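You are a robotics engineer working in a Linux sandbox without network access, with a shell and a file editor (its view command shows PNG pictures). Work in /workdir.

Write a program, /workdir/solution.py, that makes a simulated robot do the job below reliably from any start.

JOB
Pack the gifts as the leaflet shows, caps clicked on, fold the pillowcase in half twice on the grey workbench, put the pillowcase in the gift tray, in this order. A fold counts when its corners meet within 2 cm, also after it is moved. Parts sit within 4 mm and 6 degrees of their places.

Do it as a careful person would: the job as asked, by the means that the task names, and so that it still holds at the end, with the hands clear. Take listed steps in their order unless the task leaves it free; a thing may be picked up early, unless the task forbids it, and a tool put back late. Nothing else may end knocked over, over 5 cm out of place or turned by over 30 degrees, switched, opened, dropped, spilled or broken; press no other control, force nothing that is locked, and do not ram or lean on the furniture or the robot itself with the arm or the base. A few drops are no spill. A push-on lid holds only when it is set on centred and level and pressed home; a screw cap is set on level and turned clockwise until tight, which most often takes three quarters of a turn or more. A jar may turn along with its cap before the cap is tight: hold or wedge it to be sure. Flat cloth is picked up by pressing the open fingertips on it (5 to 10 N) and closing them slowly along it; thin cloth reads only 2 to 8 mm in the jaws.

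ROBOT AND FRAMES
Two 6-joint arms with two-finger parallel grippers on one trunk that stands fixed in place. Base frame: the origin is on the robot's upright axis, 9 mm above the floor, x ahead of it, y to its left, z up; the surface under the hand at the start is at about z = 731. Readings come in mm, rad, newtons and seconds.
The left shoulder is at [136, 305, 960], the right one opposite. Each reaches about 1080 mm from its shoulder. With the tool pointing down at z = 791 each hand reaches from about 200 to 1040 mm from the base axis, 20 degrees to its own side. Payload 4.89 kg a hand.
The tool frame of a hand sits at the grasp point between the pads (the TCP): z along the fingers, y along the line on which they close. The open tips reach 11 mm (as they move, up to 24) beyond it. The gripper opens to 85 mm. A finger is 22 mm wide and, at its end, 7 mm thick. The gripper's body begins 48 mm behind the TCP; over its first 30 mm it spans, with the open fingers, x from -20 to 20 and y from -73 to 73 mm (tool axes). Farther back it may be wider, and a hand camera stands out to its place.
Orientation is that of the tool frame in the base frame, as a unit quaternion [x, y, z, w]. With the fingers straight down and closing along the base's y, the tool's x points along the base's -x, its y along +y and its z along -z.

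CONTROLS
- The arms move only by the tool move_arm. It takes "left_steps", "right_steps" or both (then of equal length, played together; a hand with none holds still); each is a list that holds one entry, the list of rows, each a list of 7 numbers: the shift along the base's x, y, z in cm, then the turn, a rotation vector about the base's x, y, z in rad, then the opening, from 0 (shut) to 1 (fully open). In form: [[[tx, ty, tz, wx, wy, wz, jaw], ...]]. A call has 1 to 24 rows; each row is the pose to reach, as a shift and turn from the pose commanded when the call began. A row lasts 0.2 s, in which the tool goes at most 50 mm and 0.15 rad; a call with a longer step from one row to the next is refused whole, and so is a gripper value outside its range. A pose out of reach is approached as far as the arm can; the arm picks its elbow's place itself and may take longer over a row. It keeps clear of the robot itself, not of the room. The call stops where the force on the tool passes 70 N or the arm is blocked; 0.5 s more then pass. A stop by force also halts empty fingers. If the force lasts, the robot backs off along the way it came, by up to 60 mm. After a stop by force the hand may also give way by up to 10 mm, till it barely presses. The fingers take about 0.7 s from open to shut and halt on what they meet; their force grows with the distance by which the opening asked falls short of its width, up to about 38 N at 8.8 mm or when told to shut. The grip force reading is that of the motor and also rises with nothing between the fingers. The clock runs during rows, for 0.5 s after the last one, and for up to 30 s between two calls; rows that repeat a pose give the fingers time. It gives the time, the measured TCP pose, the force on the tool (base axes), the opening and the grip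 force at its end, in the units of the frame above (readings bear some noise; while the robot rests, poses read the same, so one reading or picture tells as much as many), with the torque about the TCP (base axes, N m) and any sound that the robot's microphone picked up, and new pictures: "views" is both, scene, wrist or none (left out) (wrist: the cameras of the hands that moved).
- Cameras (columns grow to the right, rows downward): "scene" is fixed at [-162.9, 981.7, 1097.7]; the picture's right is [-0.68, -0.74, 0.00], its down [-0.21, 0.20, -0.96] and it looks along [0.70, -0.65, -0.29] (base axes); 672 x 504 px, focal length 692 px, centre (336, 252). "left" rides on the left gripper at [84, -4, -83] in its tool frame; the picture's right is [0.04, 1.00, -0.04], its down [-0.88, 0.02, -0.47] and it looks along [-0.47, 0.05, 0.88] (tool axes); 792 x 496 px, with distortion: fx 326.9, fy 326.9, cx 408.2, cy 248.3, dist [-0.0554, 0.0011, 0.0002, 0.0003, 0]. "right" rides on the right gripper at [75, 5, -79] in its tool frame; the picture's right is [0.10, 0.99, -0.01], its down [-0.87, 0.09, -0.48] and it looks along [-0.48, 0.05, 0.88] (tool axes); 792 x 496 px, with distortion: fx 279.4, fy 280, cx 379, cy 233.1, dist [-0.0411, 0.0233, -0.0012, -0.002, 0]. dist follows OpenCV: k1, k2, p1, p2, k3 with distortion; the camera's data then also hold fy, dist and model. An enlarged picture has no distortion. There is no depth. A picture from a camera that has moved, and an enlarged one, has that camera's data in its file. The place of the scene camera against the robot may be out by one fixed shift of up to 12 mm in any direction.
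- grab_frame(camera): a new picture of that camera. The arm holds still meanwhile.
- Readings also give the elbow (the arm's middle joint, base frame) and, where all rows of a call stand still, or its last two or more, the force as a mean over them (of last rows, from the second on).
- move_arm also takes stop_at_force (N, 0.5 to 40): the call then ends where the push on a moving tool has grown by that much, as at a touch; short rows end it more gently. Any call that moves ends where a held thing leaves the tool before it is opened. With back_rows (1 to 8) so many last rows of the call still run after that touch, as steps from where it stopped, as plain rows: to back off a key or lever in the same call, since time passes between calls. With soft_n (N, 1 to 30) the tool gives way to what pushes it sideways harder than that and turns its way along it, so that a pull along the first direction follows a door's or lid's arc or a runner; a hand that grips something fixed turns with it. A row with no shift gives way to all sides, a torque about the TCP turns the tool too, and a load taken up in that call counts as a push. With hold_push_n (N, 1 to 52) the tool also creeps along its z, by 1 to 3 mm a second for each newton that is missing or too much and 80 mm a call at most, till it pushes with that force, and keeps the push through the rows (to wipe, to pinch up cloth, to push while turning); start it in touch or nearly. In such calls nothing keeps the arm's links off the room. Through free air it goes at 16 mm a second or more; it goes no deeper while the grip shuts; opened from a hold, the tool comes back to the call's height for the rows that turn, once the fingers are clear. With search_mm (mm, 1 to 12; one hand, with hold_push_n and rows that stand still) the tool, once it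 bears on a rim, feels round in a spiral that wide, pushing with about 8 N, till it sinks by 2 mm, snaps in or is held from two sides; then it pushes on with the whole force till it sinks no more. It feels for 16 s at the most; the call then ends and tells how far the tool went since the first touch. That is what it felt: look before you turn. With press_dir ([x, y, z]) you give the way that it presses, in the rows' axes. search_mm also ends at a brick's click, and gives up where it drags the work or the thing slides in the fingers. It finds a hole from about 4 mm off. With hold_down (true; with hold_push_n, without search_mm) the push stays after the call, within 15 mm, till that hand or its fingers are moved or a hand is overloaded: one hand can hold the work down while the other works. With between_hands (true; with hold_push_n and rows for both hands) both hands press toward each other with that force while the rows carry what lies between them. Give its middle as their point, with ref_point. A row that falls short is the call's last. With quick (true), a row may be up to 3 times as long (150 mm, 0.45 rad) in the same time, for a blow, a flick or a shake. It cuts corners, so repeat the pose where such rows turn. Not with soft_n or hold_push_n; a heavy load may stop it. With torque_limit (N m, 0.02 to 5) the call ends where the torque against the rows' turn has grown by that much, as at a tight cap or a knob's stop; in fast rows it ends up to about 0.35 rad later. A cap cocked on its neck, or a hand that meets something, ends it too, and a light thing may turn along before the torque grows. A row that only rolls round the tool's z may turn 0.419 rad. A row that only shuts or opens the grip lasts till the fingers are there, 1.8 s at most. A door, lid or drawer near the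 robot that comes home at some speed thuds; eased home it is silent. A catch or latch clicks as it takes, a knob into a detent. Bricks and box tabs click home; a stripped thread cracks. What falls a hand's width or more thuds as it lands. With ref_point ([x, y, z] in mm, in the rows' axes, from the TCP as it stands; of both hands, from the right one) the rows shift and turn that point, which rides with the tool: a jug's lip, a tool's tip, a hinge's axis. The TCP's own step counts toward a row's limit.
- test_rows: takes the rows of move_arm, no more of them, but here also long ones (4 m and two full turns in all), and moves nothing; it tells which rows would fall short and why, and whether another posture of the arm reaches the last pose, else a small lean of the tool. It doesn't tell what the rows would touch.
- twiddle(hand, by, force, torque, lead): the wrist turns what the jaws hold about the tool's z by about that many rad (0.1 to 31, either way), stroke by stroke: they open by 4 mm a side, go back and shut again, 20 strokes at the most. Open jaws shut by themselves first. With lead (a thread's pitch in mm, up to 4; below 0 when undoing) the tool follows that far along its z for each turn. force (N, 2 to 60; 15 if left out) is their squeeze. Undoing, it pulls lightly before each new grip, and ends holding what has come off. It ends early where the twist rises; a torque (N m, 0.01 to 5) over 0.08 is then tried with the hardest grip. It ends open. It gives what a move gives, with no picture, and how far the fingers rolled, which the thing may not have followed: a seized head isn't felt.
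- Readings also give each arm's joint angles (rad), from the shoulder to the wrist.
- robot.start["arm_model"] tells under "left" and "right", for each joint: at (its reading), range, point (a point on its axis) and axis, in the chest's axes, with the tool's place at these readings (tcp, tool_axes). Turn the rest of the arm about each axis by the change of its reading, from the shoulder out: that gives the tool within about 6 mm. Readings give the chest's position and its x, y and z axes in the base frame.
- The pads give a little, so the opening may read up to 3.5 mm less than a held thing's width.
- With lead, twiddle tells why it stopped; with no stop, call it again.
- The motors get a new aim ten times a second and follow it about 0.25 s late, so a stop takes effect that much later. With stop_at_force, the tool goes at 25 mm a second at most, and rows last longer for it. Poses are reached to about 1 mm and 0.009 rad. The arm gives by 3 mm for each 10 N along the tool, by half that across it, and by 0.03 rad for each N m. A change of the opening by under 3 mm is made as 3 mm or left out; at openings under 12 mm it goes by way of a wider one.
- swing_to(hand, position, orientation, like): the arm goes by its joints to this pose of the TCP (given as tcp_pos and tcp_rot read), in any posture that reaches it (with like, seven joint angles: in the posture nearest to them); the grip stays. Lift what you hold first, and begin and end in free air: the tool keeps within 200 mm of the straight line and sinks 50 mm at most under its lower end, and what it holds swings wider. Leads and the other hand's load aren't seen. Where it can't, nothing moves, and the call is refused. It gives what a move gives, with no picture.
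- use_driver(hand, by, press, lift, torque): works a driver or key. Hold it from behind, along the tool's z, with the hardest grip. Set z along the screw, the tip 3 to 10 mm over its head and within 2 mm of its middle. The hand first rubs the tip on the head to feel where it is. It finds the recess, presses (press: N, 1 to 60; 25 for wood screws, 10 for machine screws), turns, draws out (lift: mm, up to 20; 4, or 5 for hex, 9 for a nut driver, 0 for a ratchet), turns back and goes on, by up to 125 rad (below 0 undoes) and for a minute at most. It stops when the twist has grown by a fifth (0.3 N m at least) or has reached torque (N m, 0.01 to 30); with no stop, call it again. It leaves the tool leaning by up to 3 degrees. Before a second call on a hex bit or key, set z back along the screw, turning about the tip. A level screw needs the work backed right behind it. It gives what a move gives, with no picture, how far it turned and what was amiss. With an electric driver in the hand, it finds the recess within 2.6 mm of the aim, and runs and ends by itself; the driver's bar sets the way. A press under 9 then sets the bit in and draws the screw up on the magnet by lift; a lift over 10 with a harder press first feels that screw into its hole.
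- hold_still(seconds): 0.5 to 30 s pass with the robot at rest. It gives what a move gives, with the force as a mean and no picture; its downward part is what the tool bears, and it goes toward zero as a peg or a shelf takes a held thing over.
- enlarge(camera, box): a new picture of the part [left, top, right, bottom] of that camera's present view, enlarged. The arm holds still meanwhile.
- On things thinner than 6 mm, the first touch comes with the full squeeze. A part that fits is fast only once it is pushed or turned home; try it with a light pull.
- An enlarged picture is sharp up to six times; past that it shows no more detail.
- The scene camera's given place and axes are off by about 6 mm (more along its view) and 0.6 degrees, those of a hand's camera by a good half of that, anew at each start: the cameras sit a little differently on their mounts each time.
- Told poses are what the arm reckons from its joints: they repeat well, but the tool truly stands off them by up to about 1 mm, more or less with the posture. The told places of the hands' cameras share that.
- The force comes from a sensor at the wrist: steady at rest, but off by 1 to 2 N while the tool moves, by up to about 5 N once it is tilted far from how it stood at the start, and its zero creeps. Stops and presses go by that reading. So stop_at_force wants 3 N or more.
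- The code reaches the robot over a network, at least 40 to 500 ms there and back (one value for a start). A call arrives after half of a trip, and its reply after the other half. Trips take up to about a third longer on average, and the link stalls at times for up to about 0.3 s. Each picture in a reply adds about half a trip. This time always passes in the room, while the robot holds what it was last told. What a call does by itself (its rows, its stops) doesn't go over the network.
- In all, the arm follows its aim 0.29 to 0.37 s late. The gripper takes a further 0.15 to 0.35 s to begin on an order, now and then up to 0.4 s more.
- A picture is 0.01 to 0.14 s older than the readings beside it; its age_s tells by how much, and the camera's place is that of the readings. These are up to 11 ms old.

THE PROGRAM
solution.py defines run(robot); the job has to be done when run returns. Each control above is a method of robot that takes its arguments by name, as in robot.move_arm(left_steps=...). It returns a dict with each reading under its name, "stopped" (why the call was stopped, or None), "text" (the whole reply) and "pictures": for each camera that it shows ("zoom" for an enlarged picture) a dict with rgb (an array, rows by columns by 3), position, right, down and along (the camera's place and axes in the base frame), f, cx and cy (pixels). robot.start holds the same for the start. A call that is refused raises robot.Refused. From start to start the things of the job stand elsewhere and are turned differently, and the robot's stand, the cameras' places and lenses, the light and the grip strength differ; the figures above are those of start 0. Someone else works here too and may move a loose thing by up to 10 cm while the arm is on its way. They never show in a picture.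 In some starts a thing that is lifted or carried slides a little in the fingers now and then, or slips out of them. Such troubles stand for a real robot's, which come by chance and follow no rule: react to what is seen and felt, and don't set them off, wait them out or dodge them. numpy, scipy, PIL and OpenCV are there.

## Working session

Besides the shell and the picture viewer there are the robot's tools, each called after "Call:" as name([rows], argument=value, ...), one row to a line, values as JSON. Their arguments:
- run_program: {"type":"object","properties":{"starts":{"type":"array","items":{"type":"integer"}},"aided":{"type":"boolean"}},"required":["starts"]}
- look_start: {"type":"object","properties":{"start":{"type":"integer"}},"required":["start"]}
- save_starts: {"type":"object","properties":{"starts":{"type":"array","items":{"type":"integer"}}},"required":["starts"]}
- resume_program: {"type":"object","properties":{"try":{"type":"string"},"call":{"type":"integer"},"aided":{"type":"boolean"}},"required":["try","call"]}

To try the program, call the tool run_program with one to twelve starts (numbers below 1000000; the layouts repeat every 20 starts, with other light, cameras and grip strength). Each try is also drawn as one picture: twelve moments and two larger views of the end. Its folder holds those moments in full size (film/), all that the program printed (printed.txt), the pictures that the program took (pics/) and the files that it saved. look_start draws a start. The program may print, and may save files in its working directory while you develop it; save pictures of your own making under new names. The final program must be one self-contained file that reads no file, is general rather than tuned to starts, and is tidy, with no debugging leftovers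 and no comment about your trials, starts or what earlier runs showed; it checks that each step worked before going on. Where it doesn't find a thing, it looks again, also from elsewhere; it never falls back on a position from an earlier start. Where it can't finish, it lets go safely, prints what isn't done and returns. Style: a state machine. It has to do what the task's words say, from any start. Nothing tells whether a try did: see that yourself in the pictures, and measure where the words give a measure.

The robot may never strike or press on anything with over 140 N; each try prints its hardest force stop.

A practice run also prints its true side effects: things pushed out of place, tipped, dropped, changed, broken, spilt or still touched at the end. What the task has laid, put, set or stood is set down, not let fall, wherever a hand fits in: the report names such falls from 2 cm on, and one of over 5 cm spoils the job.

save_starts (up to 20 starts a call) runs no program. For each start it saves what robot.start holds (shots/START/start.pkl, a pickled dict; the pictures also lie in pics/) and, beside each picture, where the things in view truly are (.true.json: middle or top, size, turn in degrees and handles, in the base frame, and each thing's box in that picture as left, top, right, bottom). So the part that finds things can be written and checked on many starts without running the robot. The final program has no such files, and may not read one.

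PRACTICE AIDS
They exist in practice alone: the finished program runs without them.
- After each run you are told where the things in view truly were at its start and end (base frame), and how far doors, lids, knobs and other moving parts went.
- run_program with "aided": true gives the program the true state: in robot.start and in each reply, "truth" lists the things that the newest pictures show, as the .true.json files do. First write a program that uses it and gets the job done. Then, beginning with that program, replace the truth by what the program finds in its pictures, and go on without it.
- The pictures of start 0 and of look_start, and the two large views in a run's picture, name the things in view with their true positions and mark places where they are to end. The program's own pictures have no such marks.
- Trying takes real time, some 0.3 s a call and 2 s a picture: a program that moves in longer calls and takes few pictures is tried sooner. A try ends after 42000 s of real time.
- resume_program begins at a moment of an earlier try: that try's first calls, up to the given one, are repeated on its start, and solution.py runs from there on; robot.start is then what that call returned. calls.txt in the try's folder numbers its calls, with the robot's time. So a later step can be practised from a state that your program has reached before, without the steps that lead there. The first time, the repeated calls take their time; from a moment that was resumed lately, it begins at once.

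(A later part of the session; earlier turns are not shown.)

```bash
cd /workdir && cat src/c_sheet.py src/e_cloth.py
```

```text
# ---------------------------------------------------------------- finding the pillowcase

CLOTH_LENGTH, CLOTH_WIDTH = 410.0, 302.0


def pink(r, g, b):
    """Strong light bleaches the cloth, so less of its tint is asked for where the picture is bright."""
    least = 0.1 - 0.085 * ramp(r, np.log(215), np.log(255))
    return ramp(np.minimum(r - g, 1.5 * (b - g) + 0.25) / least, 0.6, 1.4)


def rosy(r, g, b):
    return r - 0.7 * g


class Sheet(namedtuple("Sheet", "corners folds")):
    """The pillowcase's outline on the level that it lies on, anticlockwise; the latest crease joins the first two corners."""

    SIZES = ((CLOTH_LENGTH, CLOTH_WIDTH), (CLOTH_LENGTH / 2 - 6, CLOTH_WIDTH + 6), (CLOTH_WIDTH / 2 + 3, CLOTH_LENGTH / 2 + 3))
    HEIGHTS = ((1, 1, 1, 1), (9, 2, 2, 2), (13, 5, 3, 3))

    @classmethod
    def ideal(cls, centre, angle, folds):
        """A true rectangle whose latest crease lies towards `angle`."""
        halves = np.array([heading(angle), heading(angle + np.pi / 2)]) * np.c_[list(cls.SIZES[folds])] / 2
        return cls(centre + np.array([(1, -1), (1, 1), (-1, 1), (-1, -1)]) @ halves, folds)

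    @property
    def centre(self):
        return self.corners.mean(0)

    @property
    def angle(self):
        return bearing(self.middle(0) - self.middle(2))

    def middle(self, side):
        return (self.corners[side] + self.corners[side - 3]) / 2

    @property
    def size(self):
        return level_distance(self.middle(0), self.middle(2)), level_distance(self.middle(1), self.middle(3))

    @property
    def distortion(self):
        """How far the corners lie off those of a neat fold."""
        return np.linalg.norm(self.corners - Sheet.ideal(self.centre, self.angle, self.folds).corners, axis=1).max()

    def inside(self, points):
        inward = [unit(np.cross(UP, self.corners[side - 3] - self.corners[side])) for side in range(4)]
        return np.min([(points - corner) @ normal for corner, normal in zip(self.corners, inward)], axis=0)

    def outline(self, count=24):
        return joined(stretch(self.corners[side] + UP * height, self.corners[side - 3] + UP * height, count)
                      for side, height in enumerate(self.HEIGHTS[self.folds]))

    def tips(self, flares, length=36.0):
        """The stubs of the edges next to the corners, each of which flares out by so much."""
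        stubs = []
        for side, height in enumerate(self.HEIGHTS[self.folds]):
            start, end = self.corners[[side, side - 3]] + UP * height
            along = unit(end - start)
            first, last = np.outer(flares[2 * side:2 * side + 2], np.cross(along, UP))
            stubs += [stretch(start + along * 2, start + along * length + first, 10), stretch(end - along * length + last, end - along * 2, 10)]
        return joined(stubs)

    def shifted(self, shifts):
        return self._replace(corners=self.corners + np.c_[np.reshape(shifts, (4, 2)), np.zeros(4)])


def spot_sheet(views, chart, folds, turns):
    """The place on the chart that looks most like the pillowcase with so many folds, turned by one of these angles."""
    pinkness = mosaic(views, chart, pink)
    around = Chart((0, 0, 0), chart.angle, (np.hypot(*Sheet.SIZES[folds]) + 70,) * 2, chart.cell).points()
    best = (-np.inf, None)
    for angle in chart.angle + np.array(turns):
        inside = Sheet.ideal(np.zeros(3), angle, folds).inside(around)
        cloth, rim = (inside > 0) * (0.2 + (inside < 25)), (inside < 0) & (inside > -20)
        match = cv2.filter2D(pinkness, -1, cloth / cloth.sum() - rim / rim.sum(), borderType=cv2.BORDER_CONSTANT)
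        if match.max() > best[0]:
            best = (match.max(), Sheet.ideal(chart.place(cv2.minMaxLoc(match)[3]), angle, folds))
    return best[1]


def fit_sheet(views, guess, hiding=()):
    """The outline fitted to the cloth's edges, and how well they bear it out."""
    def sheet(values):
        return guess.shifted(values[:8].reshape(4, 2) + values[8:])

    values, support = fit_edges(views, lambda v, eye: sheet(v).outline(), np.zeros(10), (16, 12, 8, 5, 5), [3] * 8 + [20] * 2,
                                lambda v, eye, points: in_sight(eye, points, hiding), rosy, 5.0)
    return sheet(values), support


def fit_corners(views, sheet):
    """The edges are wavy, so the corners are found best from the stubs next to them."""
    values, support = fit_edges(views, lambda v, eye: sheet.shifted(v[:8]).tips(v[8:]), np.zeros(16), (12, 9, 6, 4, 3, 2), [8] * 8 + [3] * 8,
                                colour=rosy, slack=2.0)
    return sheet.shifted(values[:8]), support


def find_sheet(views, guess, hiding=()):
    """Finds the pillowcase near a guess, and makes sure that it has the shape that its folds should give it."""
    chart = Chart(guess.centre, guess.angle, np.add(guess.size, 300), 4)
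    sheet, support = fit_sheet(views, spot_sheet(views, chart, guess.folds, np.radians(np.arange(-30, 31, 3))), hiding)
    if guess.folds < 2:
        sheet, support = fit_corners(views, sheet)
    if support < 0.4 or sheet.distortion > 25:
        raise Trouble("the pillowcase does not lie as it should")
    return sheet


# ---------------------------------------------------------------- planning folds

Line = namedtuple("Line", "point angle")        # where a pinch lies, and the direction in which its jaws close
Frame = namedtuple("Frame", "point angle jaw tilt", defaults=(0.0, 0.0))        # the same, with the wrists leaning that way
# The cloth hangs from the height `hang`; it is laid from `touch` down over the distance `run`, the wrists leaning ahead.
Drape = namedtuple("Drape", "hang touch run hang_tilt tilt drift", defaults=(0.0,))
LOOK_HEIGHT = 170.0
EDGE_INSET = 22.0               # from a side edge of the cloth to the hand next to it
LAY_ALLOWANCE = 3.5             # off the middle, since the two halves do not bend alike as they are laid
STACK_PIN = 58.0                # from the second crease to where the folded cloth is held


class Pinch(dict):
    """Both hands side by side on a pleat; for each its offset along the pleat and how far its wrist leans outwards."""

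    def poses(self, point, angle, jaw=0.0, tilt=0.0):
        """The hands' poses with the shut fingertips on the line and the cameras on the outside."""
        along = heading(angle + np.pi / 2)
        middle = np.mean([offset for offset, _ in self.values()])
        poses = {}
        for hand, (offset, splay) in self.items():
            rot = Rotation.from_rotvec(along * tilt) * pointing_down(angle - np.sign(offset - middle) * np.pi / 2, splay)
            poses[hand] = Step(point + along * offset - rot.apply(UP * TIP), rot, jaw)
        return poses

    def paths(self, frames):
        poses = [self.poses(*frame) for frame in frames]
        return {hand: [pose[hand] for pose in poses] for hand in self}


class Fold(namedtuple("Fold", "pinch start end drape")):
    """The cloth is pinched up along the new crease, lifted till both halves hang together, and laid down again."""

    BACK_OFF = 25.0

    def hover(self, height, jaw=FULL_OPEN):
        return Frame(self.start.point + UP * height, self.start.angle, jaw)

    def lifting(self):
        return [self.hover(self.drape.hang, 0.0)]

    def run_up(self, height):
        return self.end.point - heading(self.end.angle) * self.drape.run + heading(self.end.angle + np.pi / 2) * self.drape.drift + UP * height

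    def crossing(self):
        """Takes the hanging cloth to where the laying begins."""
        top = self.lifting()[-1]
        begin = self.run_up(self.drape.hang)
        turn = wrap(self.end.angle - top.angle)
        return [Frame(top.point + (begin - top.point) * s, top.angle + turn * s, 0.0, top.tilt + (self.drape.hang_tilt - top.tilt) * s)
                for s in (0.25, 0.5, 0.75, 1.0)]

    def laying(self, count=16):
        """Lowers the cloth on a slant, so that it trails flat behind the hands."""
        end, drape = self.end, self.drape
        begin, low = self.run_up(drape.touch), end.point + UP * 13
        return [Frame(begin + (low - begin) * s, end.angle, 0.0, drape.hang_tilt + (drape.tilt - drape.hang_tilt) * s)
                for s in np.linspace(0, 1, count + 1)]

    def leaving(self, jaw=28.0):
        """Opens the jaws and draws them off the cloth."""
        loose, away = self.end.point + UP * 18, heading(self.end.angle) * self.BACK_OFF + UP * 10
        points = [loose + away * s for s in (0, 0, 0, 1 / 3, 2 / 3, 1)] + [loose + away + UP * 40, loose + UP * 110]
        return [Frame(point, self.end.angle, jaw, self.drape.tilt) for point in points]

    def margin(self, rig, floor):
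        """The least margin of the arms along the way; it gives up early once that is under `floor`."""
        least = np.inf
        for frame in reversed([self.hover(LOOK_HEIGHT), *self.lifting(), *self.crossing()[1::2], *self.laying(2)[1:], *self.leaving()[-2:]]):
            least = min(least, rig.margin(self.pinch.poses(*frame)))
            if least < floor:
                break
        return least


class Haul(Fold):
    """The folded cloth is taken by its crease, peeled off the bench without dragging its corners, and laid down again."""

    BACK_OFF = 10.0

    def lifting(self):
        return [Frame(self.start.point + UP * height - heading(self.start.angle) * back, self.start.angle, 0.0, tilt)
                for height, back, tilt in ((50, 15, 0.2), (100, 50, 0.3), (self.drape.hang, 90, 0.5))]


def roomiest(rig, options, enough=20.0):
    """Of (cost, folds in a row) options, the first fold of the one whose margin is best for its cost."""
    best, best_score = None, -np.inf
    for cost, folds in sorted(options, key=lambda option: option[0]):
        margin = enough
        for fold in folds:
            if margin > max(best_score + cost, 0):
                margin = min(margin, fold.margin(rig, max(best_score + cost, 0)))
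        if margin > max(best_score + cost, 0):
            best, best_score = folds[0], margin - cost
    if best is None:
        raise Trouble("the arms cannot reach where the pillowcase has to go")
    return best


def strip_fold(middle, angle, end):
    """Halves a strip whose open edge has this middle and direction."""
    return Fold(Pinch(right=(-EDGE_INSET, 0), left=(-152, 0)), Line(middle, angle), end, Drape(150, 150, 210, 0.5, 0.5))


def stack_places(place):
    """Where the open edge of the folded cloth may come to lie, with the costs; `place` is the middle of the free room."""
    ahead, left = heading(place.angle), heading(place.angle + np.pi / 2)
    return [(forward / 10 + abs(aside) / 10, Line(place.point + ahead * (forward - 120) + left * (aside - 97), place.angle + np.pi))
            for forward, aside in itertools.product((0, 30, 60), (0, 40, -40))]


def first_fold(rig, sheet, place):
    """Chooses how far to turn and shift the cloth while it hangs, so that both arms can work on both folds."""
    length, width = sheet.size
    ahead, left = heading(place.angle), heading(place.angle + np.pi / 2)
    depth, span = length / 2, width / 2 - EDGE_INSET
    pinch = Pinch(left=(-span, 0), right=(span, 0))
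    options = []
    for run, hang_tilt, back, turn in itertools.product((1.23, 1.08), (0.5, 0.65, 0.8), (20, 0, 35), np.radians([66, 58, 74, 50])):
        angle = place.angle + np.pi - turn
        crease, side = heading(angle), heading(angle + np.pi / 2)
        middle = place.point - ahead * back - left * 25
        open_edge = middle - crease * depth / 2
        overhang = back + abs(crease @ ahead) * depth / 2 + abs(side @ ahead) * width / 2 - length / 2
        options.append((max(overhang, 0) + (hang_tilt - 0.5) * 20 + (1.23 - run) * 40,
                        [Fold(pinch, Line(sheet.centre, sheet.angle + np.pi), Line(middle + crease * depth / 2, angle),
                              Drape(depth, depth, depth * run, hang_tilt, 0.5)),
                         strip_fold(open_edge, bearing(side), Line(open_edge + side * 60, bearing(side)))]))
    return roomiest(rig, options, 30.0)


def second_fold(rig, sheet, place):
    angle = bearing(sheet.corners[2] - sheet.corners[3])
    middle = sheet.middle(2) - heading(angle) * LAY_ALLOWANCE
    return roomiest(rig, [(cost, [strip_fold(middle, angle, end)]) for cost, end in stack_places(place)])


def haul(rig, sheet, ends, run):
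    """Takes the folded cloth to one of these (cost, line) ends; the wrists lean as far as the arms' reach asks for."""
    out = heading(sheet.angle)
    start = Line(sheet.middle(1) + out * ((sheet.middle(0) - sheet.middle(1)) @ out - STACK_PIN + 5), sheet.angle)
    return roomiest(rig, [(cost + 30 * (left + right) + 15 * (abs(hang_tilt - 0.5) + abs(tilt - 0.35)),
                           [Haul(Pinch(right=(-EDGE_INSET - 4, right), left=(-169, left)), start, end._replace(point=end.point + UP * 2),
                                 Drape(163, 108, run, hang_tilt, tilt))])
                          for (cost, end), left, right, hang_tilt, tilt
                          in itertools.product(ends, (0, 0.15, 0.3, 0.45), (0, 0.15), (0.5, 0.3, 0.7), (0.35, 0.2, 0.05))])


def haul_to_tray(rig, sheet, tray):
    """The corners stay clear of the right wall and of the insert; the first crease may touch the left wall."""
    front = TRAY_WALL - TRAY_LENGTH / 2
    aside = min(101.0, (TRAY_WIDTH / 2 - TRAY_WALL) * tray.scale - 10)
    end = tray.point(front + 80 / tray.scale, -aside / tray.scale, TRAY_FLOOR)
    return haul(rig, sheet, [(0.0, Line(end, tray.angle + np.pi))], (INSERT_FRONT - front) * tray.scale - 112)
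```

```bash
cd /workdir && cat src/g_job.py
```

```text
class Job(Packing):
    """The states that fold the pillowcase and lay it in the tray, and the loop that runs all states."""

    MOST_VISITS = 12            # to one state, for one thing

    def __init__(self, robot):
        super().__init__(robot)
        self.sheet = None           # the pillowcase as it was last seen or laid
        self.place = None           # the middle of the free room on the bench, and the way ahead there
        self.fold = None            # the fold or haul that is under way

    def hover(self, fold, height):
        """Takes both hands over a pinch and gives their pictures."""
        self.rig.travel(fold.pinch.poses(*fold.hover(height)), self.level + height)
        return [self.eyes.look(hand) for hand in HANDS]

    def rest(self):
        self.rig.travel({hand: self.planner().rest(hand) for hand in HANDS}, self.level + CRUISE)

    def approach(self, plan):
        """Measures the cloth from above the planned pinch, plans anew, and makes sure from close by that it is still there."""
        self.sheet = find_sheet(self.hover(plan(self.sheet), LOOK_HEIGHT + (0 if self.sheet.folds else 35)), self.sheet)
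        fold = plan(self.sheet)
        seen, support = fit_sheet(self.hover(fold, 80), self.sheet)
        if support < 0.3 or level_distance(seen.centre, self.sheet.centre) > 15:
            raise Trouble("the pillowcase has been moved")
        self.fold = fold

    def gather(self, opening, push, rows):
        """Presses the open fingertips on the cloth and closes them along it."""
        rig, fold = self.rig, self.fold
        rig.play(fold.pinch.paths([fold.hover(height + tip_reach(opening) - TIP, opening) for height in (80, 80, 12)]), stride=25)
        rig.play({hand: [rig.aim[hand]._replace(jaw=jaw) for jaw in [opening] * 4 + [*np.linspace(opening, 0, rows + 1)]]
                  for hand in HANDS}, hold_push_n=push)
        rig.shift(HANDS, UP * (4 + 0.4 * push))

    def scoop(self, opening=80.0, push=4.0):
        """Pins the folded cloth with one finger of each hand, while the other one sweeps the crease up against it."""
        rig, fold = self.rig, self.fold
        out = heading(fold.start.angle)
        low = fold.start.point + out * (opening / 2 - 5) + UP * (12 + tip_reach(opening) - TIP)
        rig.play(fold.pinch.paths([Frame(low + UP * 24 - out * 3, fold.start.angle, opening, 0.05)]), stride=25)
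        rig.play(fold.pinch.paths([Frame(low, fold.start.angle, opening, 0.05)]), stride=8)
        sweep = [(out * (max(jaw, 10) - opening) / 2, jaw) for jaw in [opening] * 4 + [*np.linspace(opening, 10, 17), 0.0]]
        with suppress(Slipped):     # layers that slide over each other are felt as a slip
            rig.play({hand: [Step(rig.aim[hand].pos + by, rig.aim[hand].rot, jaw) for by, jaw in sweep] for hand in HANDS}, hold_push_n=push)
        rig.shift(HANDS, 0 * UP, 0.0)
        rig.shift(HANDS, UP * (4 + 0.4 * push))

    def hang(self):
        """Lifts the pinched cloth and takes it to where the laying begins."""
        for frames in (self.fold.lifting(), self.fold.crossing()):
            if min(self.rig.opening(hand) for hand in HANDS) < 1:
                raise Slipped("the pillowcase is not in the fingers")
            self.rig.play(self.fold.pinch.paths(frames), stride=25)

    def lay(self, folds):
        """Lays the hanging cloth down and lets go of it."""
        rig, fold = self.rig, self.fold
        rig.play(fold.pinch.paths(fold.laying()[:-3]), stride=25)
        rig.play(fold.pinch.paths(fold.laying()[-3:]), stride=8, stop_at_force=10)
        rig.play(fold.pinch.paths(fold.leaving()))
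        trail = Sheet.SIZES[folds][0] / 2 - (STACK_PIN if isinstance(fold, Haul) else 17)
        aside = -Sheet.SIZES[2][1] / 2 if folds == 2 else 0.0
        self.sheet = Sheet.ideal(fold.end.point - heading(fold.end.angle) * trail + heading(fold.end.angle + np.pi / 2) * aside,
                                 fold.end.angle, folds)
        self.fold = None

    def find_cloth(self):
        """Looks over the whole bench for the pillowcase, and goes on according to its folds."""
        views = self.look_over_bench()
        folds, angle = (self.sheet.folds, self.sheet.angle) if self.sheet else (0, 0.0)
        turns = np.radians(np.arange(-45, 46, 3) if folds else np.arange(-90, 90, 3))
        self.sheet, _ = fit_sheet(views, spot_sheet(views, self.bench.chart, folds, angle + turns))
        self.rest()
        if self.tray.outside(self.sheet.centre) < 0:
            return State.CHECK_TRAY
        return (State.FOLD_ONCE, State.FOLD_TWICE, State.CHECK_FOLDS)[folds]

    def fold_once(self):
        sheet = self.sheet
        self.place = Line(sheet.centre + heading(sheet.angle + np.pi / 2) * max(245 - self.tray.outside(sheet.centre), 0), sheet.angle)
        self.approach(lambda sheet: first_fold(self.rig, sheet, self.place))
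        self.gather(opening=48, push=8, rows=1)
        self.hang()
        self.lay(folds=1)
        return State.FOLD_TWICE

    def fold_twice(self):
        self.approach(lambda sheet: second_fold(self.rig, sheet, self.place))
        self.gather(opening=75, push=14, rows=4)
        self.hang()
        self.lay(folds=2)
        return State.CHECK_FOLDS

    def squaring(self, sheet):
        return haul(self.rig, sheet, [(cost, end._replace(point=end.point - heading(end.angle) * 35)) for cost, end in stack_places(self.place)], 165)

    def check_folds(self):
        self.sheet = find_sheet(self.hover(self.squaring(self.sheet), LOOK_HEIGHT), self.sheet)
        return State.LAY_IN_TRAY

    def square_up(self):
        """Hanging from its crease once more, the folded cloth evens out."""
        self.approach(self.squaring)
        self.scoop()
        self.hang()
        self.lay(folds=2)
        return State.CHECK_FOLDS

    def lay_in_tray(self):
        self.approach(lambda sheet: haul_to_tray(self.rig, sheet, self.tray))
        self.scoop()
        self.hang()
        tray, support = fit_tray([self.eyes.look(hand) for hand in HANDS], self.tray, list(self.parts.values()), STANDING_TRAY)
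        if support < 0.25 or level_distance(tray.centre, self.tray.centre) > 6:
            self.tray_in_doubt = True
            raise Trouble("the tray is not where it was")
        self.lay(folds=2)
        return State.CHECK_TRAY

    def check_tray(self):
        """Sees whether the pillowcase lies folded within the walls of the tray."""
        views, _ = self.look_round(self.sheet.centre, distance=330)
        self.sheet = find_sheet(views, self.sheet, [self.tray, *self.parts.values()])
        if self.tray.outside(self.sheet.corners).max() > 12:
            raise Trouble("the pillowcase hangs over the tray's wall")
        return State.WITHDRAW

    def recover_cloth(self):
        """Lays what the hands still hold on the bench, and lifts them clear."""
        rig, fold = self.rig, self.fold
        if fold and max(rig.opening(hand) for hand in HANDS) > 1 and all(rig.aim[hand].jaw == 0 for hand in HANDS) \
                and rig.aim["right"].pos[2] > self.level + 100:
            self.fold = fold._replace(end=fold.start) if isinstance(fold, Haul) else fold
            rig.play(self.fold.pinch.paths(self.fold.crossing()[-1:]), stride=25)
            self.lay(min(self.sheet.folds + 1, 2))
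        self.fold = None
        rig.shift(HANDS, UP * 5, 60.0)
        rig.shift(HANDS, UP * max(self.level + CRUISE - rig.aim["right"].pos[2], 0), stride=25)
        self.rest()
        return State.FIND_TRAY if self.tray_in_doubt else State.FIND_CLOTH

    def give_up(self):
        """Tells what is left to do, sets down what the hands hold and lets go of it."""
        undone = [f"pack the {kind.name}" for kind in GIFTS + CAPS if kind not in self.packed]
        undone += ["fold the pillowcase in half", "fold it in half again", "lay it neatly in the gift tray"][self.sheet.folds if self.sheet else 0:]
        print("Not done: " + "; ".join(undone) + ".")
        holding = [hand for hand in HANDS if self.rig.aim[hand].jaw == 0 and self.rig.opening(hand) > 1]
        if holding:
            self.rig.shift(holding, UP * (self.level + TIP - min(self.rig.aim[hand].pos[2] for hand in holding)), stride=4, stop_at_force=5)
            self.rig.shift(holding, UP * 2, FULL_OPEN)
        return State.WITHDRAW

    def withdraw(self):
        if self.tray:
            self.rest()
        return State.END

    def work(self):
        state, visits = State.SURVEY, Counter()
        while state is not State.END:
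            visits[state, self.kind] += 1
            if visits[state, self.kind] > self.MOST_VISITS:
                state = State.GIVE_UP
            try:
                state = getattr(self, state.name.lower())()
            except Trouble as trouble:
                print(f"{state.name}: {trouble}")
                recovery = State.RECOVER_CLOTH if len(self.packed) == len(GIFTS + CAPS) else State.RECOVER_PART
                state = {State.GIVE_UP: State.WITHDRAW, State.WITHDRAW: State.END}.get(state, recovery)


def run(robot):
    Job(robot).work()
```

```bash
cd /workdir && cat src/f_pack.py
```

```text
# ---------------------------------------------------------------- the state machine

class State(Enum):
    SURVEY = auto()
    FIND_TRAY = auto()
    CHOOSE_PART = auto()
    SEARCH_PARTS = auto()
    FIND_PART = auto()
    TAKE_PART = auto()
    SET_DOWN = auto()
    SEAT_PART = auto()
    PRESS_CAP = auto()
    CHECK_PART = auto()
    RECOVER_PART = auto()
    FIND_CLOTH = auto()
    FOLD_ONCE = auto()
    FOLD_TWICE = auto()
    CHECK_FOLDS = auto()
    SQUARE_UP = auto()
    LAY_IN_TRAY = auto()
    CHECK_TRAY = auto()
    RECOVER_CLOTH = auto()
    GIVE_UP = auto()
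    WITHDRAW = auto()
    END = auto()


WORKPLACE = Chart((640, 0, 740), 0, (960, 1700), 4)
SURVEY_POSES = ((430, 300, 1100, 0, -0.25), (560, 480, 1080, -1.57, 0.1), (420, 330, 980, 0, 0.1), (580, 260, 1080, 1.57, -0.45))
STANDING_TRAY = np.array([10, 10, 0.001, 10, 0.001])        # a tray of known size can only shift and turn on the bench
CAPPED = {LID: (JAR, 36.0), CAP: (MIST, 83.0)}          # what each cap closes, and how far above its foot
ENTRY = {OIL: 19.0, JAR: 19.0, MIST: 19.0, LID: 9.0, CAP: 21.0}          # how far a part sinks from the rim to its seat


class Packing:
    """The states that find the gifts and their caps and pack them."""

    def __init__(self, robot):
        self.rig = Rig(robot)
        self.eyes = Eyes(self.rig)
        self.bench = self.tray = None
        self.tray_in_doubt = False
        self.slots = {}             # the hole of each gift
        self.parts = {}             # each part as it was last seen
        self.packed = set()
        self.clicked = set()
        self.kind = self.transfer = self.held = None

    @property
    def level(self):
        return self.tray.centre[2]

    def others(self, kind):
        return [part for part in self.parts.values() if part.kind is not kind]

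    def planner(self, without=None):
        return Planner(self.rig, self.bench, self.tray, self.others(without))

    def nearest_hand(self, point):
        return min(HANDS, key=lambda hand: level_distance(point, self.rig.arms[hand].base))

    def go(self, hand, pose):
        """Takes an empty hand to a pose, once the other one is out of the way."""
        for idle in set(HANDS) - {hand}:
            rest = self.planner().rest(idle)
            if np.linalg.norm(self.rig.aim[idle].pos - rest.pos) > 20:
                self.rig.travel({idle: rest}, self.level + CRUISE)
        self.rig.travel({hand: pose}, self.level + CRUISE)

    def look_round(self, point, radius=None, distance=300.0, turns=(-1.3, 0.0, 1.3)):
        """Pictures of a point from several sides: whole ones, and enlarged ones if a radius is given."""
        hand = self.nearest_hand(point)
        whole, close = [], []
        for pose in self.planner().lookouts(hand, point, turns, distance):
            self.go(hand, pose)
            whole.append(self.eyes.look(hand))
            if radius:
                close.append(self.eyes.closeup(hand, point, radius))
        return (whole, close) if len(whole) > 1 else ([], [])

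    def look_over_bench(self):
        views = []
        for x, y, z, yaw, pitch in SURVEY_POSES:
            self.rig.travel({hand: Step(np.array([x, side * y, z], float), pointing_down(side * yaw, pitch), FULL_OPEN)
                             for hand, side in zip(HANDS, (1, -1))}, 960)
            views += [self.eyes.look(hand) for hand in HANDS]
        return views

    def spot_parts(self, views, kinds):
        for kind in kinds:
            self.parts.pop(kind, None)
        for kind in sorted(kinds, key=(MIST, JAR, OIL, LID, CAP).index):
            part, score = spot_part(views, Part(kind, self.tray.scale, np.zeros(3), UP), self.bench.chart, self.bench,
                                    [self.tray, *self.parts.values()])
            if score > 0:
                self.parts[kind] = part

    def seat(self, kind):
        """A part as it is to sit in the tray."""
        gift, height = CAPPED.get(kind, (kind, 0.0))
        return Part(kind, self.tray.scale, None, UP).resting(self.tray.point(HOLE_ROW, self.slots[gift] * HOLE_PITCH, TRAY_FLOOR + height))

    def survey(self):
        """Calibrates the cameras, and finds the bench, the tray and roughly the parts."""
        views = self.look_over_bench()
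        cameras = list(self.eyes.cameras.values())
        calibrate(views, cameras, WORKPLACE)
        for camera in cameras:
            balance([view for view in views if view.camera is camera], camera, Chart((720, 0, 740), 0, (440, 1000), 8))
        self.bench = Bench(views, WORKPLACE)
        self.tray, _ = fit_tray(views, spot_tray(views, WORKPLACE))
        near, close = self.look_round(self.tray.point(HOLE_ROW, 0, INSERT_TOP), 105, 340)
        if len(self.bench.board):
            views += self.look_round(np.median(self.bench.board, axis=0), distance=360)[0]
        calibrate(views + near, cameras, WORKPLACE)
        self.tray, self.slots = read_holes(close, fit_tray(near, self.tray)[0])
        self.bench = Bench(views + near, WORKPLACE.raised(self.level - WORKPLACE.centre[2]))
        self.spot_parts(views, GIFTS + CAPS)
        return State.CHOOSE_PART

    def place_tray(self, tray):
        self.tray = tray
        self.parts.update({kind: self.seat(kind) for kind in self.packed})

    def find_tray(self):
        """Sees whether the tray still stands where it did, and finds it anew if not."""
        tray, support = fit_tray(self.look_round(self.tray.point(40, 0, 0), distance=380)[0], self.tray,
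                                 [self.parts[kind] for kind in self.packed], STANDING_TRAY)
        if support < 0.35:
            views = self.look_over_bench()
            self.place_tray(fit_tray(views, spot_tray(views, self.bench.chart)._replace(scale=tray.scale), (), STANDING_TRAY)[0])
            self.bench = Bench(views, self.bench.chart)
            return State.FIND_TRAY
        self.place_tray(tray)
        self.tray_in_doubt = False
        return State.CHOOSE_PART

    def choose_part(self):
        """The leaflet's order: the three gifts, then the two caps."""
        self.kind = next((kind for kind in GIFTS + CAPS if kind not in self.packed), None)
        if self.kind is None:
            return State.FIND_CLOTH
        return State.FIND_PART if self.kind in self.parts else State.SEARCH_PARTS

    def search_parts(self):
        self.spot_parts(self.look_over_bench(), set(GIFTS + CAPS) - self.packed)
        return State.CHOOSE_PART

    def find_part(self):
        """Looks closely where the part was last seen, and round about if it is not there."""
        last = self.parts[self.kind]
        whole, close = self.look_round(last.middle, last.height / 2 + 40)
        if not whole:
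            return State.SEARCH_PARTS
        others, place = [self.tray, *self.others(self.kind)], at_height(last.middle, self.level)
        part, score = spot_part(close, last, Chart(place, 0, (130, 130), 2.5), self.bench, others, thorough=True)
        if score < 0.5 or level_distance(part.middle, last.middle) > 35:
            self.parts[self.kind], score = spot_part(whole, last, Chart(place, 0, (330, 330), 3), self.bench, others, thorough=True)
            if score < 0.35 or level_distance(self.parts[self.kind].middle, last.middle) < 10:
                return State.SEARCH_PARTS
            return State.FIND_PART
        if self.kind in CAPS:
            part = right_way_up(close, part)
        self.parts[self.kind] = part._replace(axis=UP) if part.tilt < 0.07 else part
        return State.TAKE_PART

    def take_part(self):
        """Makes sure from above that the part is still there, grips it and lifts it."""
        rig, part = self.rig, self.parts[self.kind]
        planner = self.planner(self.kind)
        score, hand, take, put, target = transfer = planner.next_move(part, self.seat(self.kind))
        if score < -3:
            raise Trouble(f"no hand fits round the {self.kind.name}")
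        self.transfer = transfer
        back = way_back(take, part, 10)
        self.go(hand, take._replace(pos=take.pos + back))
        views = [self.eyes.closeup(hand, part.middle, part.height / 2 + 30)]
        seen, support = confirm_part(views, part, [self.tray, *self.others(self.kind)])
        if support < 0.4:
            return State.FIND_PART
        take = take._replace(pos=take.pos + seen.middle - part.middle)
        rig.move(hand, take.pos + back)
        if rig.move(hand, take.pos, stride=5, stop_at_force=5):
            if np.linalg.norm(rig.measured(hand).pos - take.pos) > 4:
                raise Trouble(f"the fingers met something on their way to the {self.kind.name}")
            rig.shift([hand], UP * 1.5)
        rig.move(hand, jaw=0.0)
        if not -5 < rig.opening(hand) - 2 * part.radius < 3:
            rig.move(hand, jaw=take.jaw)
            raise Trouble(f"the {self.kind.name} is not squarely in the jaws")
        grasp = rig.measured(hand)
        self.held = seen.moved(grasp, TOOL)
        self.held = self.held._replace(middle=self.held.middle * (1, 0, 1), axis=unit(self.held.axis * (1, 0, 1)))
        rig.shift([hand], UP * (planner.around.highest_between(grasp.pos, put.pos) + 25 - seen.lowest))
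        return State.SEAT_PART if self.tray.covers(target.middle) else State.SET_DOWN

    def carry(self, pose):
        """Takes the held part to a pose at its present height, and makes sure that it is still in the jaws."""
        hand = self.transfer.hand
        self.rig.travel({hand: pose._replace(jaw=0.0)}, self.rig.aim[hand].pos[2], stride=25)
        if self.rig.opening(hand) < 5:
            raise Slipped(f"the {self.kind.name} slipped out of the fingers")

    def release(self, jaw):
        """Opens the jaws and draws them off the part."""
        hand = self.transfer.hand
        pose = self.rig.measured(hand)
        self.parts[self.kind], self.held = self.held.moved(TOOL, pose), None
        self.rig.move(hand, jaw=jaw)
        self.rig.shift([hand], way_back(pose, self.parts[self.kind], 25), stride=25)

    def set_down(self):
        """Sets the part down on the bench, where the next grip can take it."""
        _, hand, _, put, target = self.transfer
        self.carry(put._replace(pos=put.pos + UP * 22))
        if not self.rig.move(hand, put.pos - UP * 25, stride=2, stop_at_force=4):
            raise Trouble(f"the {self.kind.name} did not reach the bench")
        self.release(put.jaw)
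        self.parts[self.kind] = target
        if self.tray_in_doubt:
            return State.FIND_TRAY
        return State.TAKE_PART if put.rot.apply(UP)[2] < -0.99 and target.standing else State.FIND_PART

    def see_seat(self, hand):
        """Corrects the tray's place by a close look at the held part's hole, or at the gift that it closes."""
        mark = self.tray.hole(self.slots[self.kind], self.kind) if self.kind in GIFTS else self.seat(CAPPED[self.kind][0])
        seen, support = confirm_part([self.eyes.closeup(hand, mark.at(0.7 * mark.height), mark.radius + 25)], mark,
                                     [self.tray, self.held.moved(TOOL, self.rig.measured(hand)),
                                      *(self.parts[kind] for kind in self.packed - {mark.kind})])
        if support < 0.45:
            self.tray_in_doubt = True
            raise Trouble(f"the seat of the {self.kind.name} is not where it was")
        self.place_tray(self.tray._replace(centre=at_height(self.tray.centre + seen.middle - mark.middle, self.level)))

    def see_held(self, hand):
        """Sees how the part sits between the fingers."""
        pose = self.rig.measured(hand)
        part = self.held.moved(TOOL, pose)
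        part, support = fit_held(self.eyes.closeup(hand, part.middle, part.height / 2 + 20), part, pose)
        if support > 0.35:
            self.held = part.moved(pose, TOOL)

    def seat_part(self):
        """Lowers a gift into its hole, or a cap on to its gift."""
        rig, (_, hand, _, put, _) = self.rig, self.transfer
        above = put._replace(pos=at_height(put.pos, rig.aim[hand].pos[2]))
        aside = above._replace(pos=above.pos - put.rot.apply([40, 0, 0]))
        self.carry(aside if rig.margin({hand: aside}) > 5 else above)
        self.see_seat(hand)
        self.see_held(hand)
        seat, entry = self.seat(self.kind), ENTRY[self.kind] * self.tray.scale
        rot = put.rot * Rotation.align_vectors(UP, -self.held.axis)[0] if self.held.tilt < np.pi - 0.05 else put.rot
        home = seat.at(0) - rot.apply(self.held.at(0))
        self.carry(Step(home + UP * (entry + 10), rot, 0.0))
        rig.sounds.clear()
        rig.move(hand, home - UP * 8, stride=2, stop_at_force=5)
        if rig.measured(hand).pos[2] - home[2] > 0.7 * entry:
            rig.play({hand: [rig.aim[hand]] * 4}, hold_push_n=9, search_mm=4)
        if rig.measured(hand).pos[2] - home[2] > 0.75 * entry:
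            self.tray_in_doubt = True
            raise Trouble(f"the {self.kind.name} does not go home")
        if self.kind in CAPS:
            rig.play({hand: [rig.aim[hand]] * 5}, hold_push_n=12)
        self.release(put.jaw)
        return State.PRESS_CAP if self.kind in CAPS else State.CHECK_PART

    def press_cap(self):
        """Presses on the middle of the cap with the shut fingertips till it clicks."""
        rig, (_, hand, _, put, _) = self.rig, self.transfer
        cap = self.parts[self.kind]
        top = cap.at(cap.height) + UP * TIP
        rig.travel({hand: Step(top + UP * 15, put.rot, 0.0)}, rig.aim[hand].pos[2])
        rig.move(hand, top - UP * 15, stride=3, stop_at_force=5)
        for push in (25, 40, 52):
            rig.play({hand: [rig.aim[hand]] * 7}, hold_push_n=push)
            if any("snap" in sound or "click" in sound for sound in rig.sounds):
                self.clicked.add(self.kind)
                break
        rig.shift([hand], UP * 80, stride=20)
        return State.CHECK_PART

    def check_part(self):
        """Sees whether the part sits level and fully down in its place; a cap must also have clicked."""
        seat = self.seat(self.kind)
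        _, close = self.look_round(seat.middle, seat.height / 2 + 30, turns=(-1.0, 0.6))
        hiding = [self.tray, *(self.parts[kind] for kind in self.packed if level_distance(self.parts[kind].middle, seat.middle) > 5)]
        part, support = fit_part(close, confirm_part(close, seat, hiding)[0], hiding)
        self.parts[self.kind] = part
        if support < 0.45:
            return State.FIND_PART
        if part.tilt > 0.1 or part.middle[2] - seat.middle[2] > 3.5 or self.kind in set(CAPS) - self.clicked:
            return State.TAKE_PART
        self.packed.add(self.kind)
        self.place_tray(self.tray._replace(centre=at_height(self.tray.centre + part.middle - seat.middle, self.level)))
        return State.CHOOSE_PART

    def recover_part(self):
        """Lifts the hand clear. A part that it still holds is stood on the bench; a lost one is looked for below it."""
        if self.transfer is None:
            return State.CHOOSE_PART if self.slots else State.SURVEY
        rig, hand = self.rig, self.transfer.hand
        rig.move(hand, at_height(rig.aim[hand].pos, max(rig.aim[hand].pos[2], self.level + CRUISE + 30)), stride=20)
        if self.held and rig.opening(hand) < 5:
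            self.parts[self.kind], self.held = self.held.resting(at_height(rig.aim[hand].pos, self.level)), None
        if not self.held:
            return State.CHOOSE_PART
        self.transfer = self.planner(self.kind).putting_away(hand, self.held)
        return State.SET_DOWN
```

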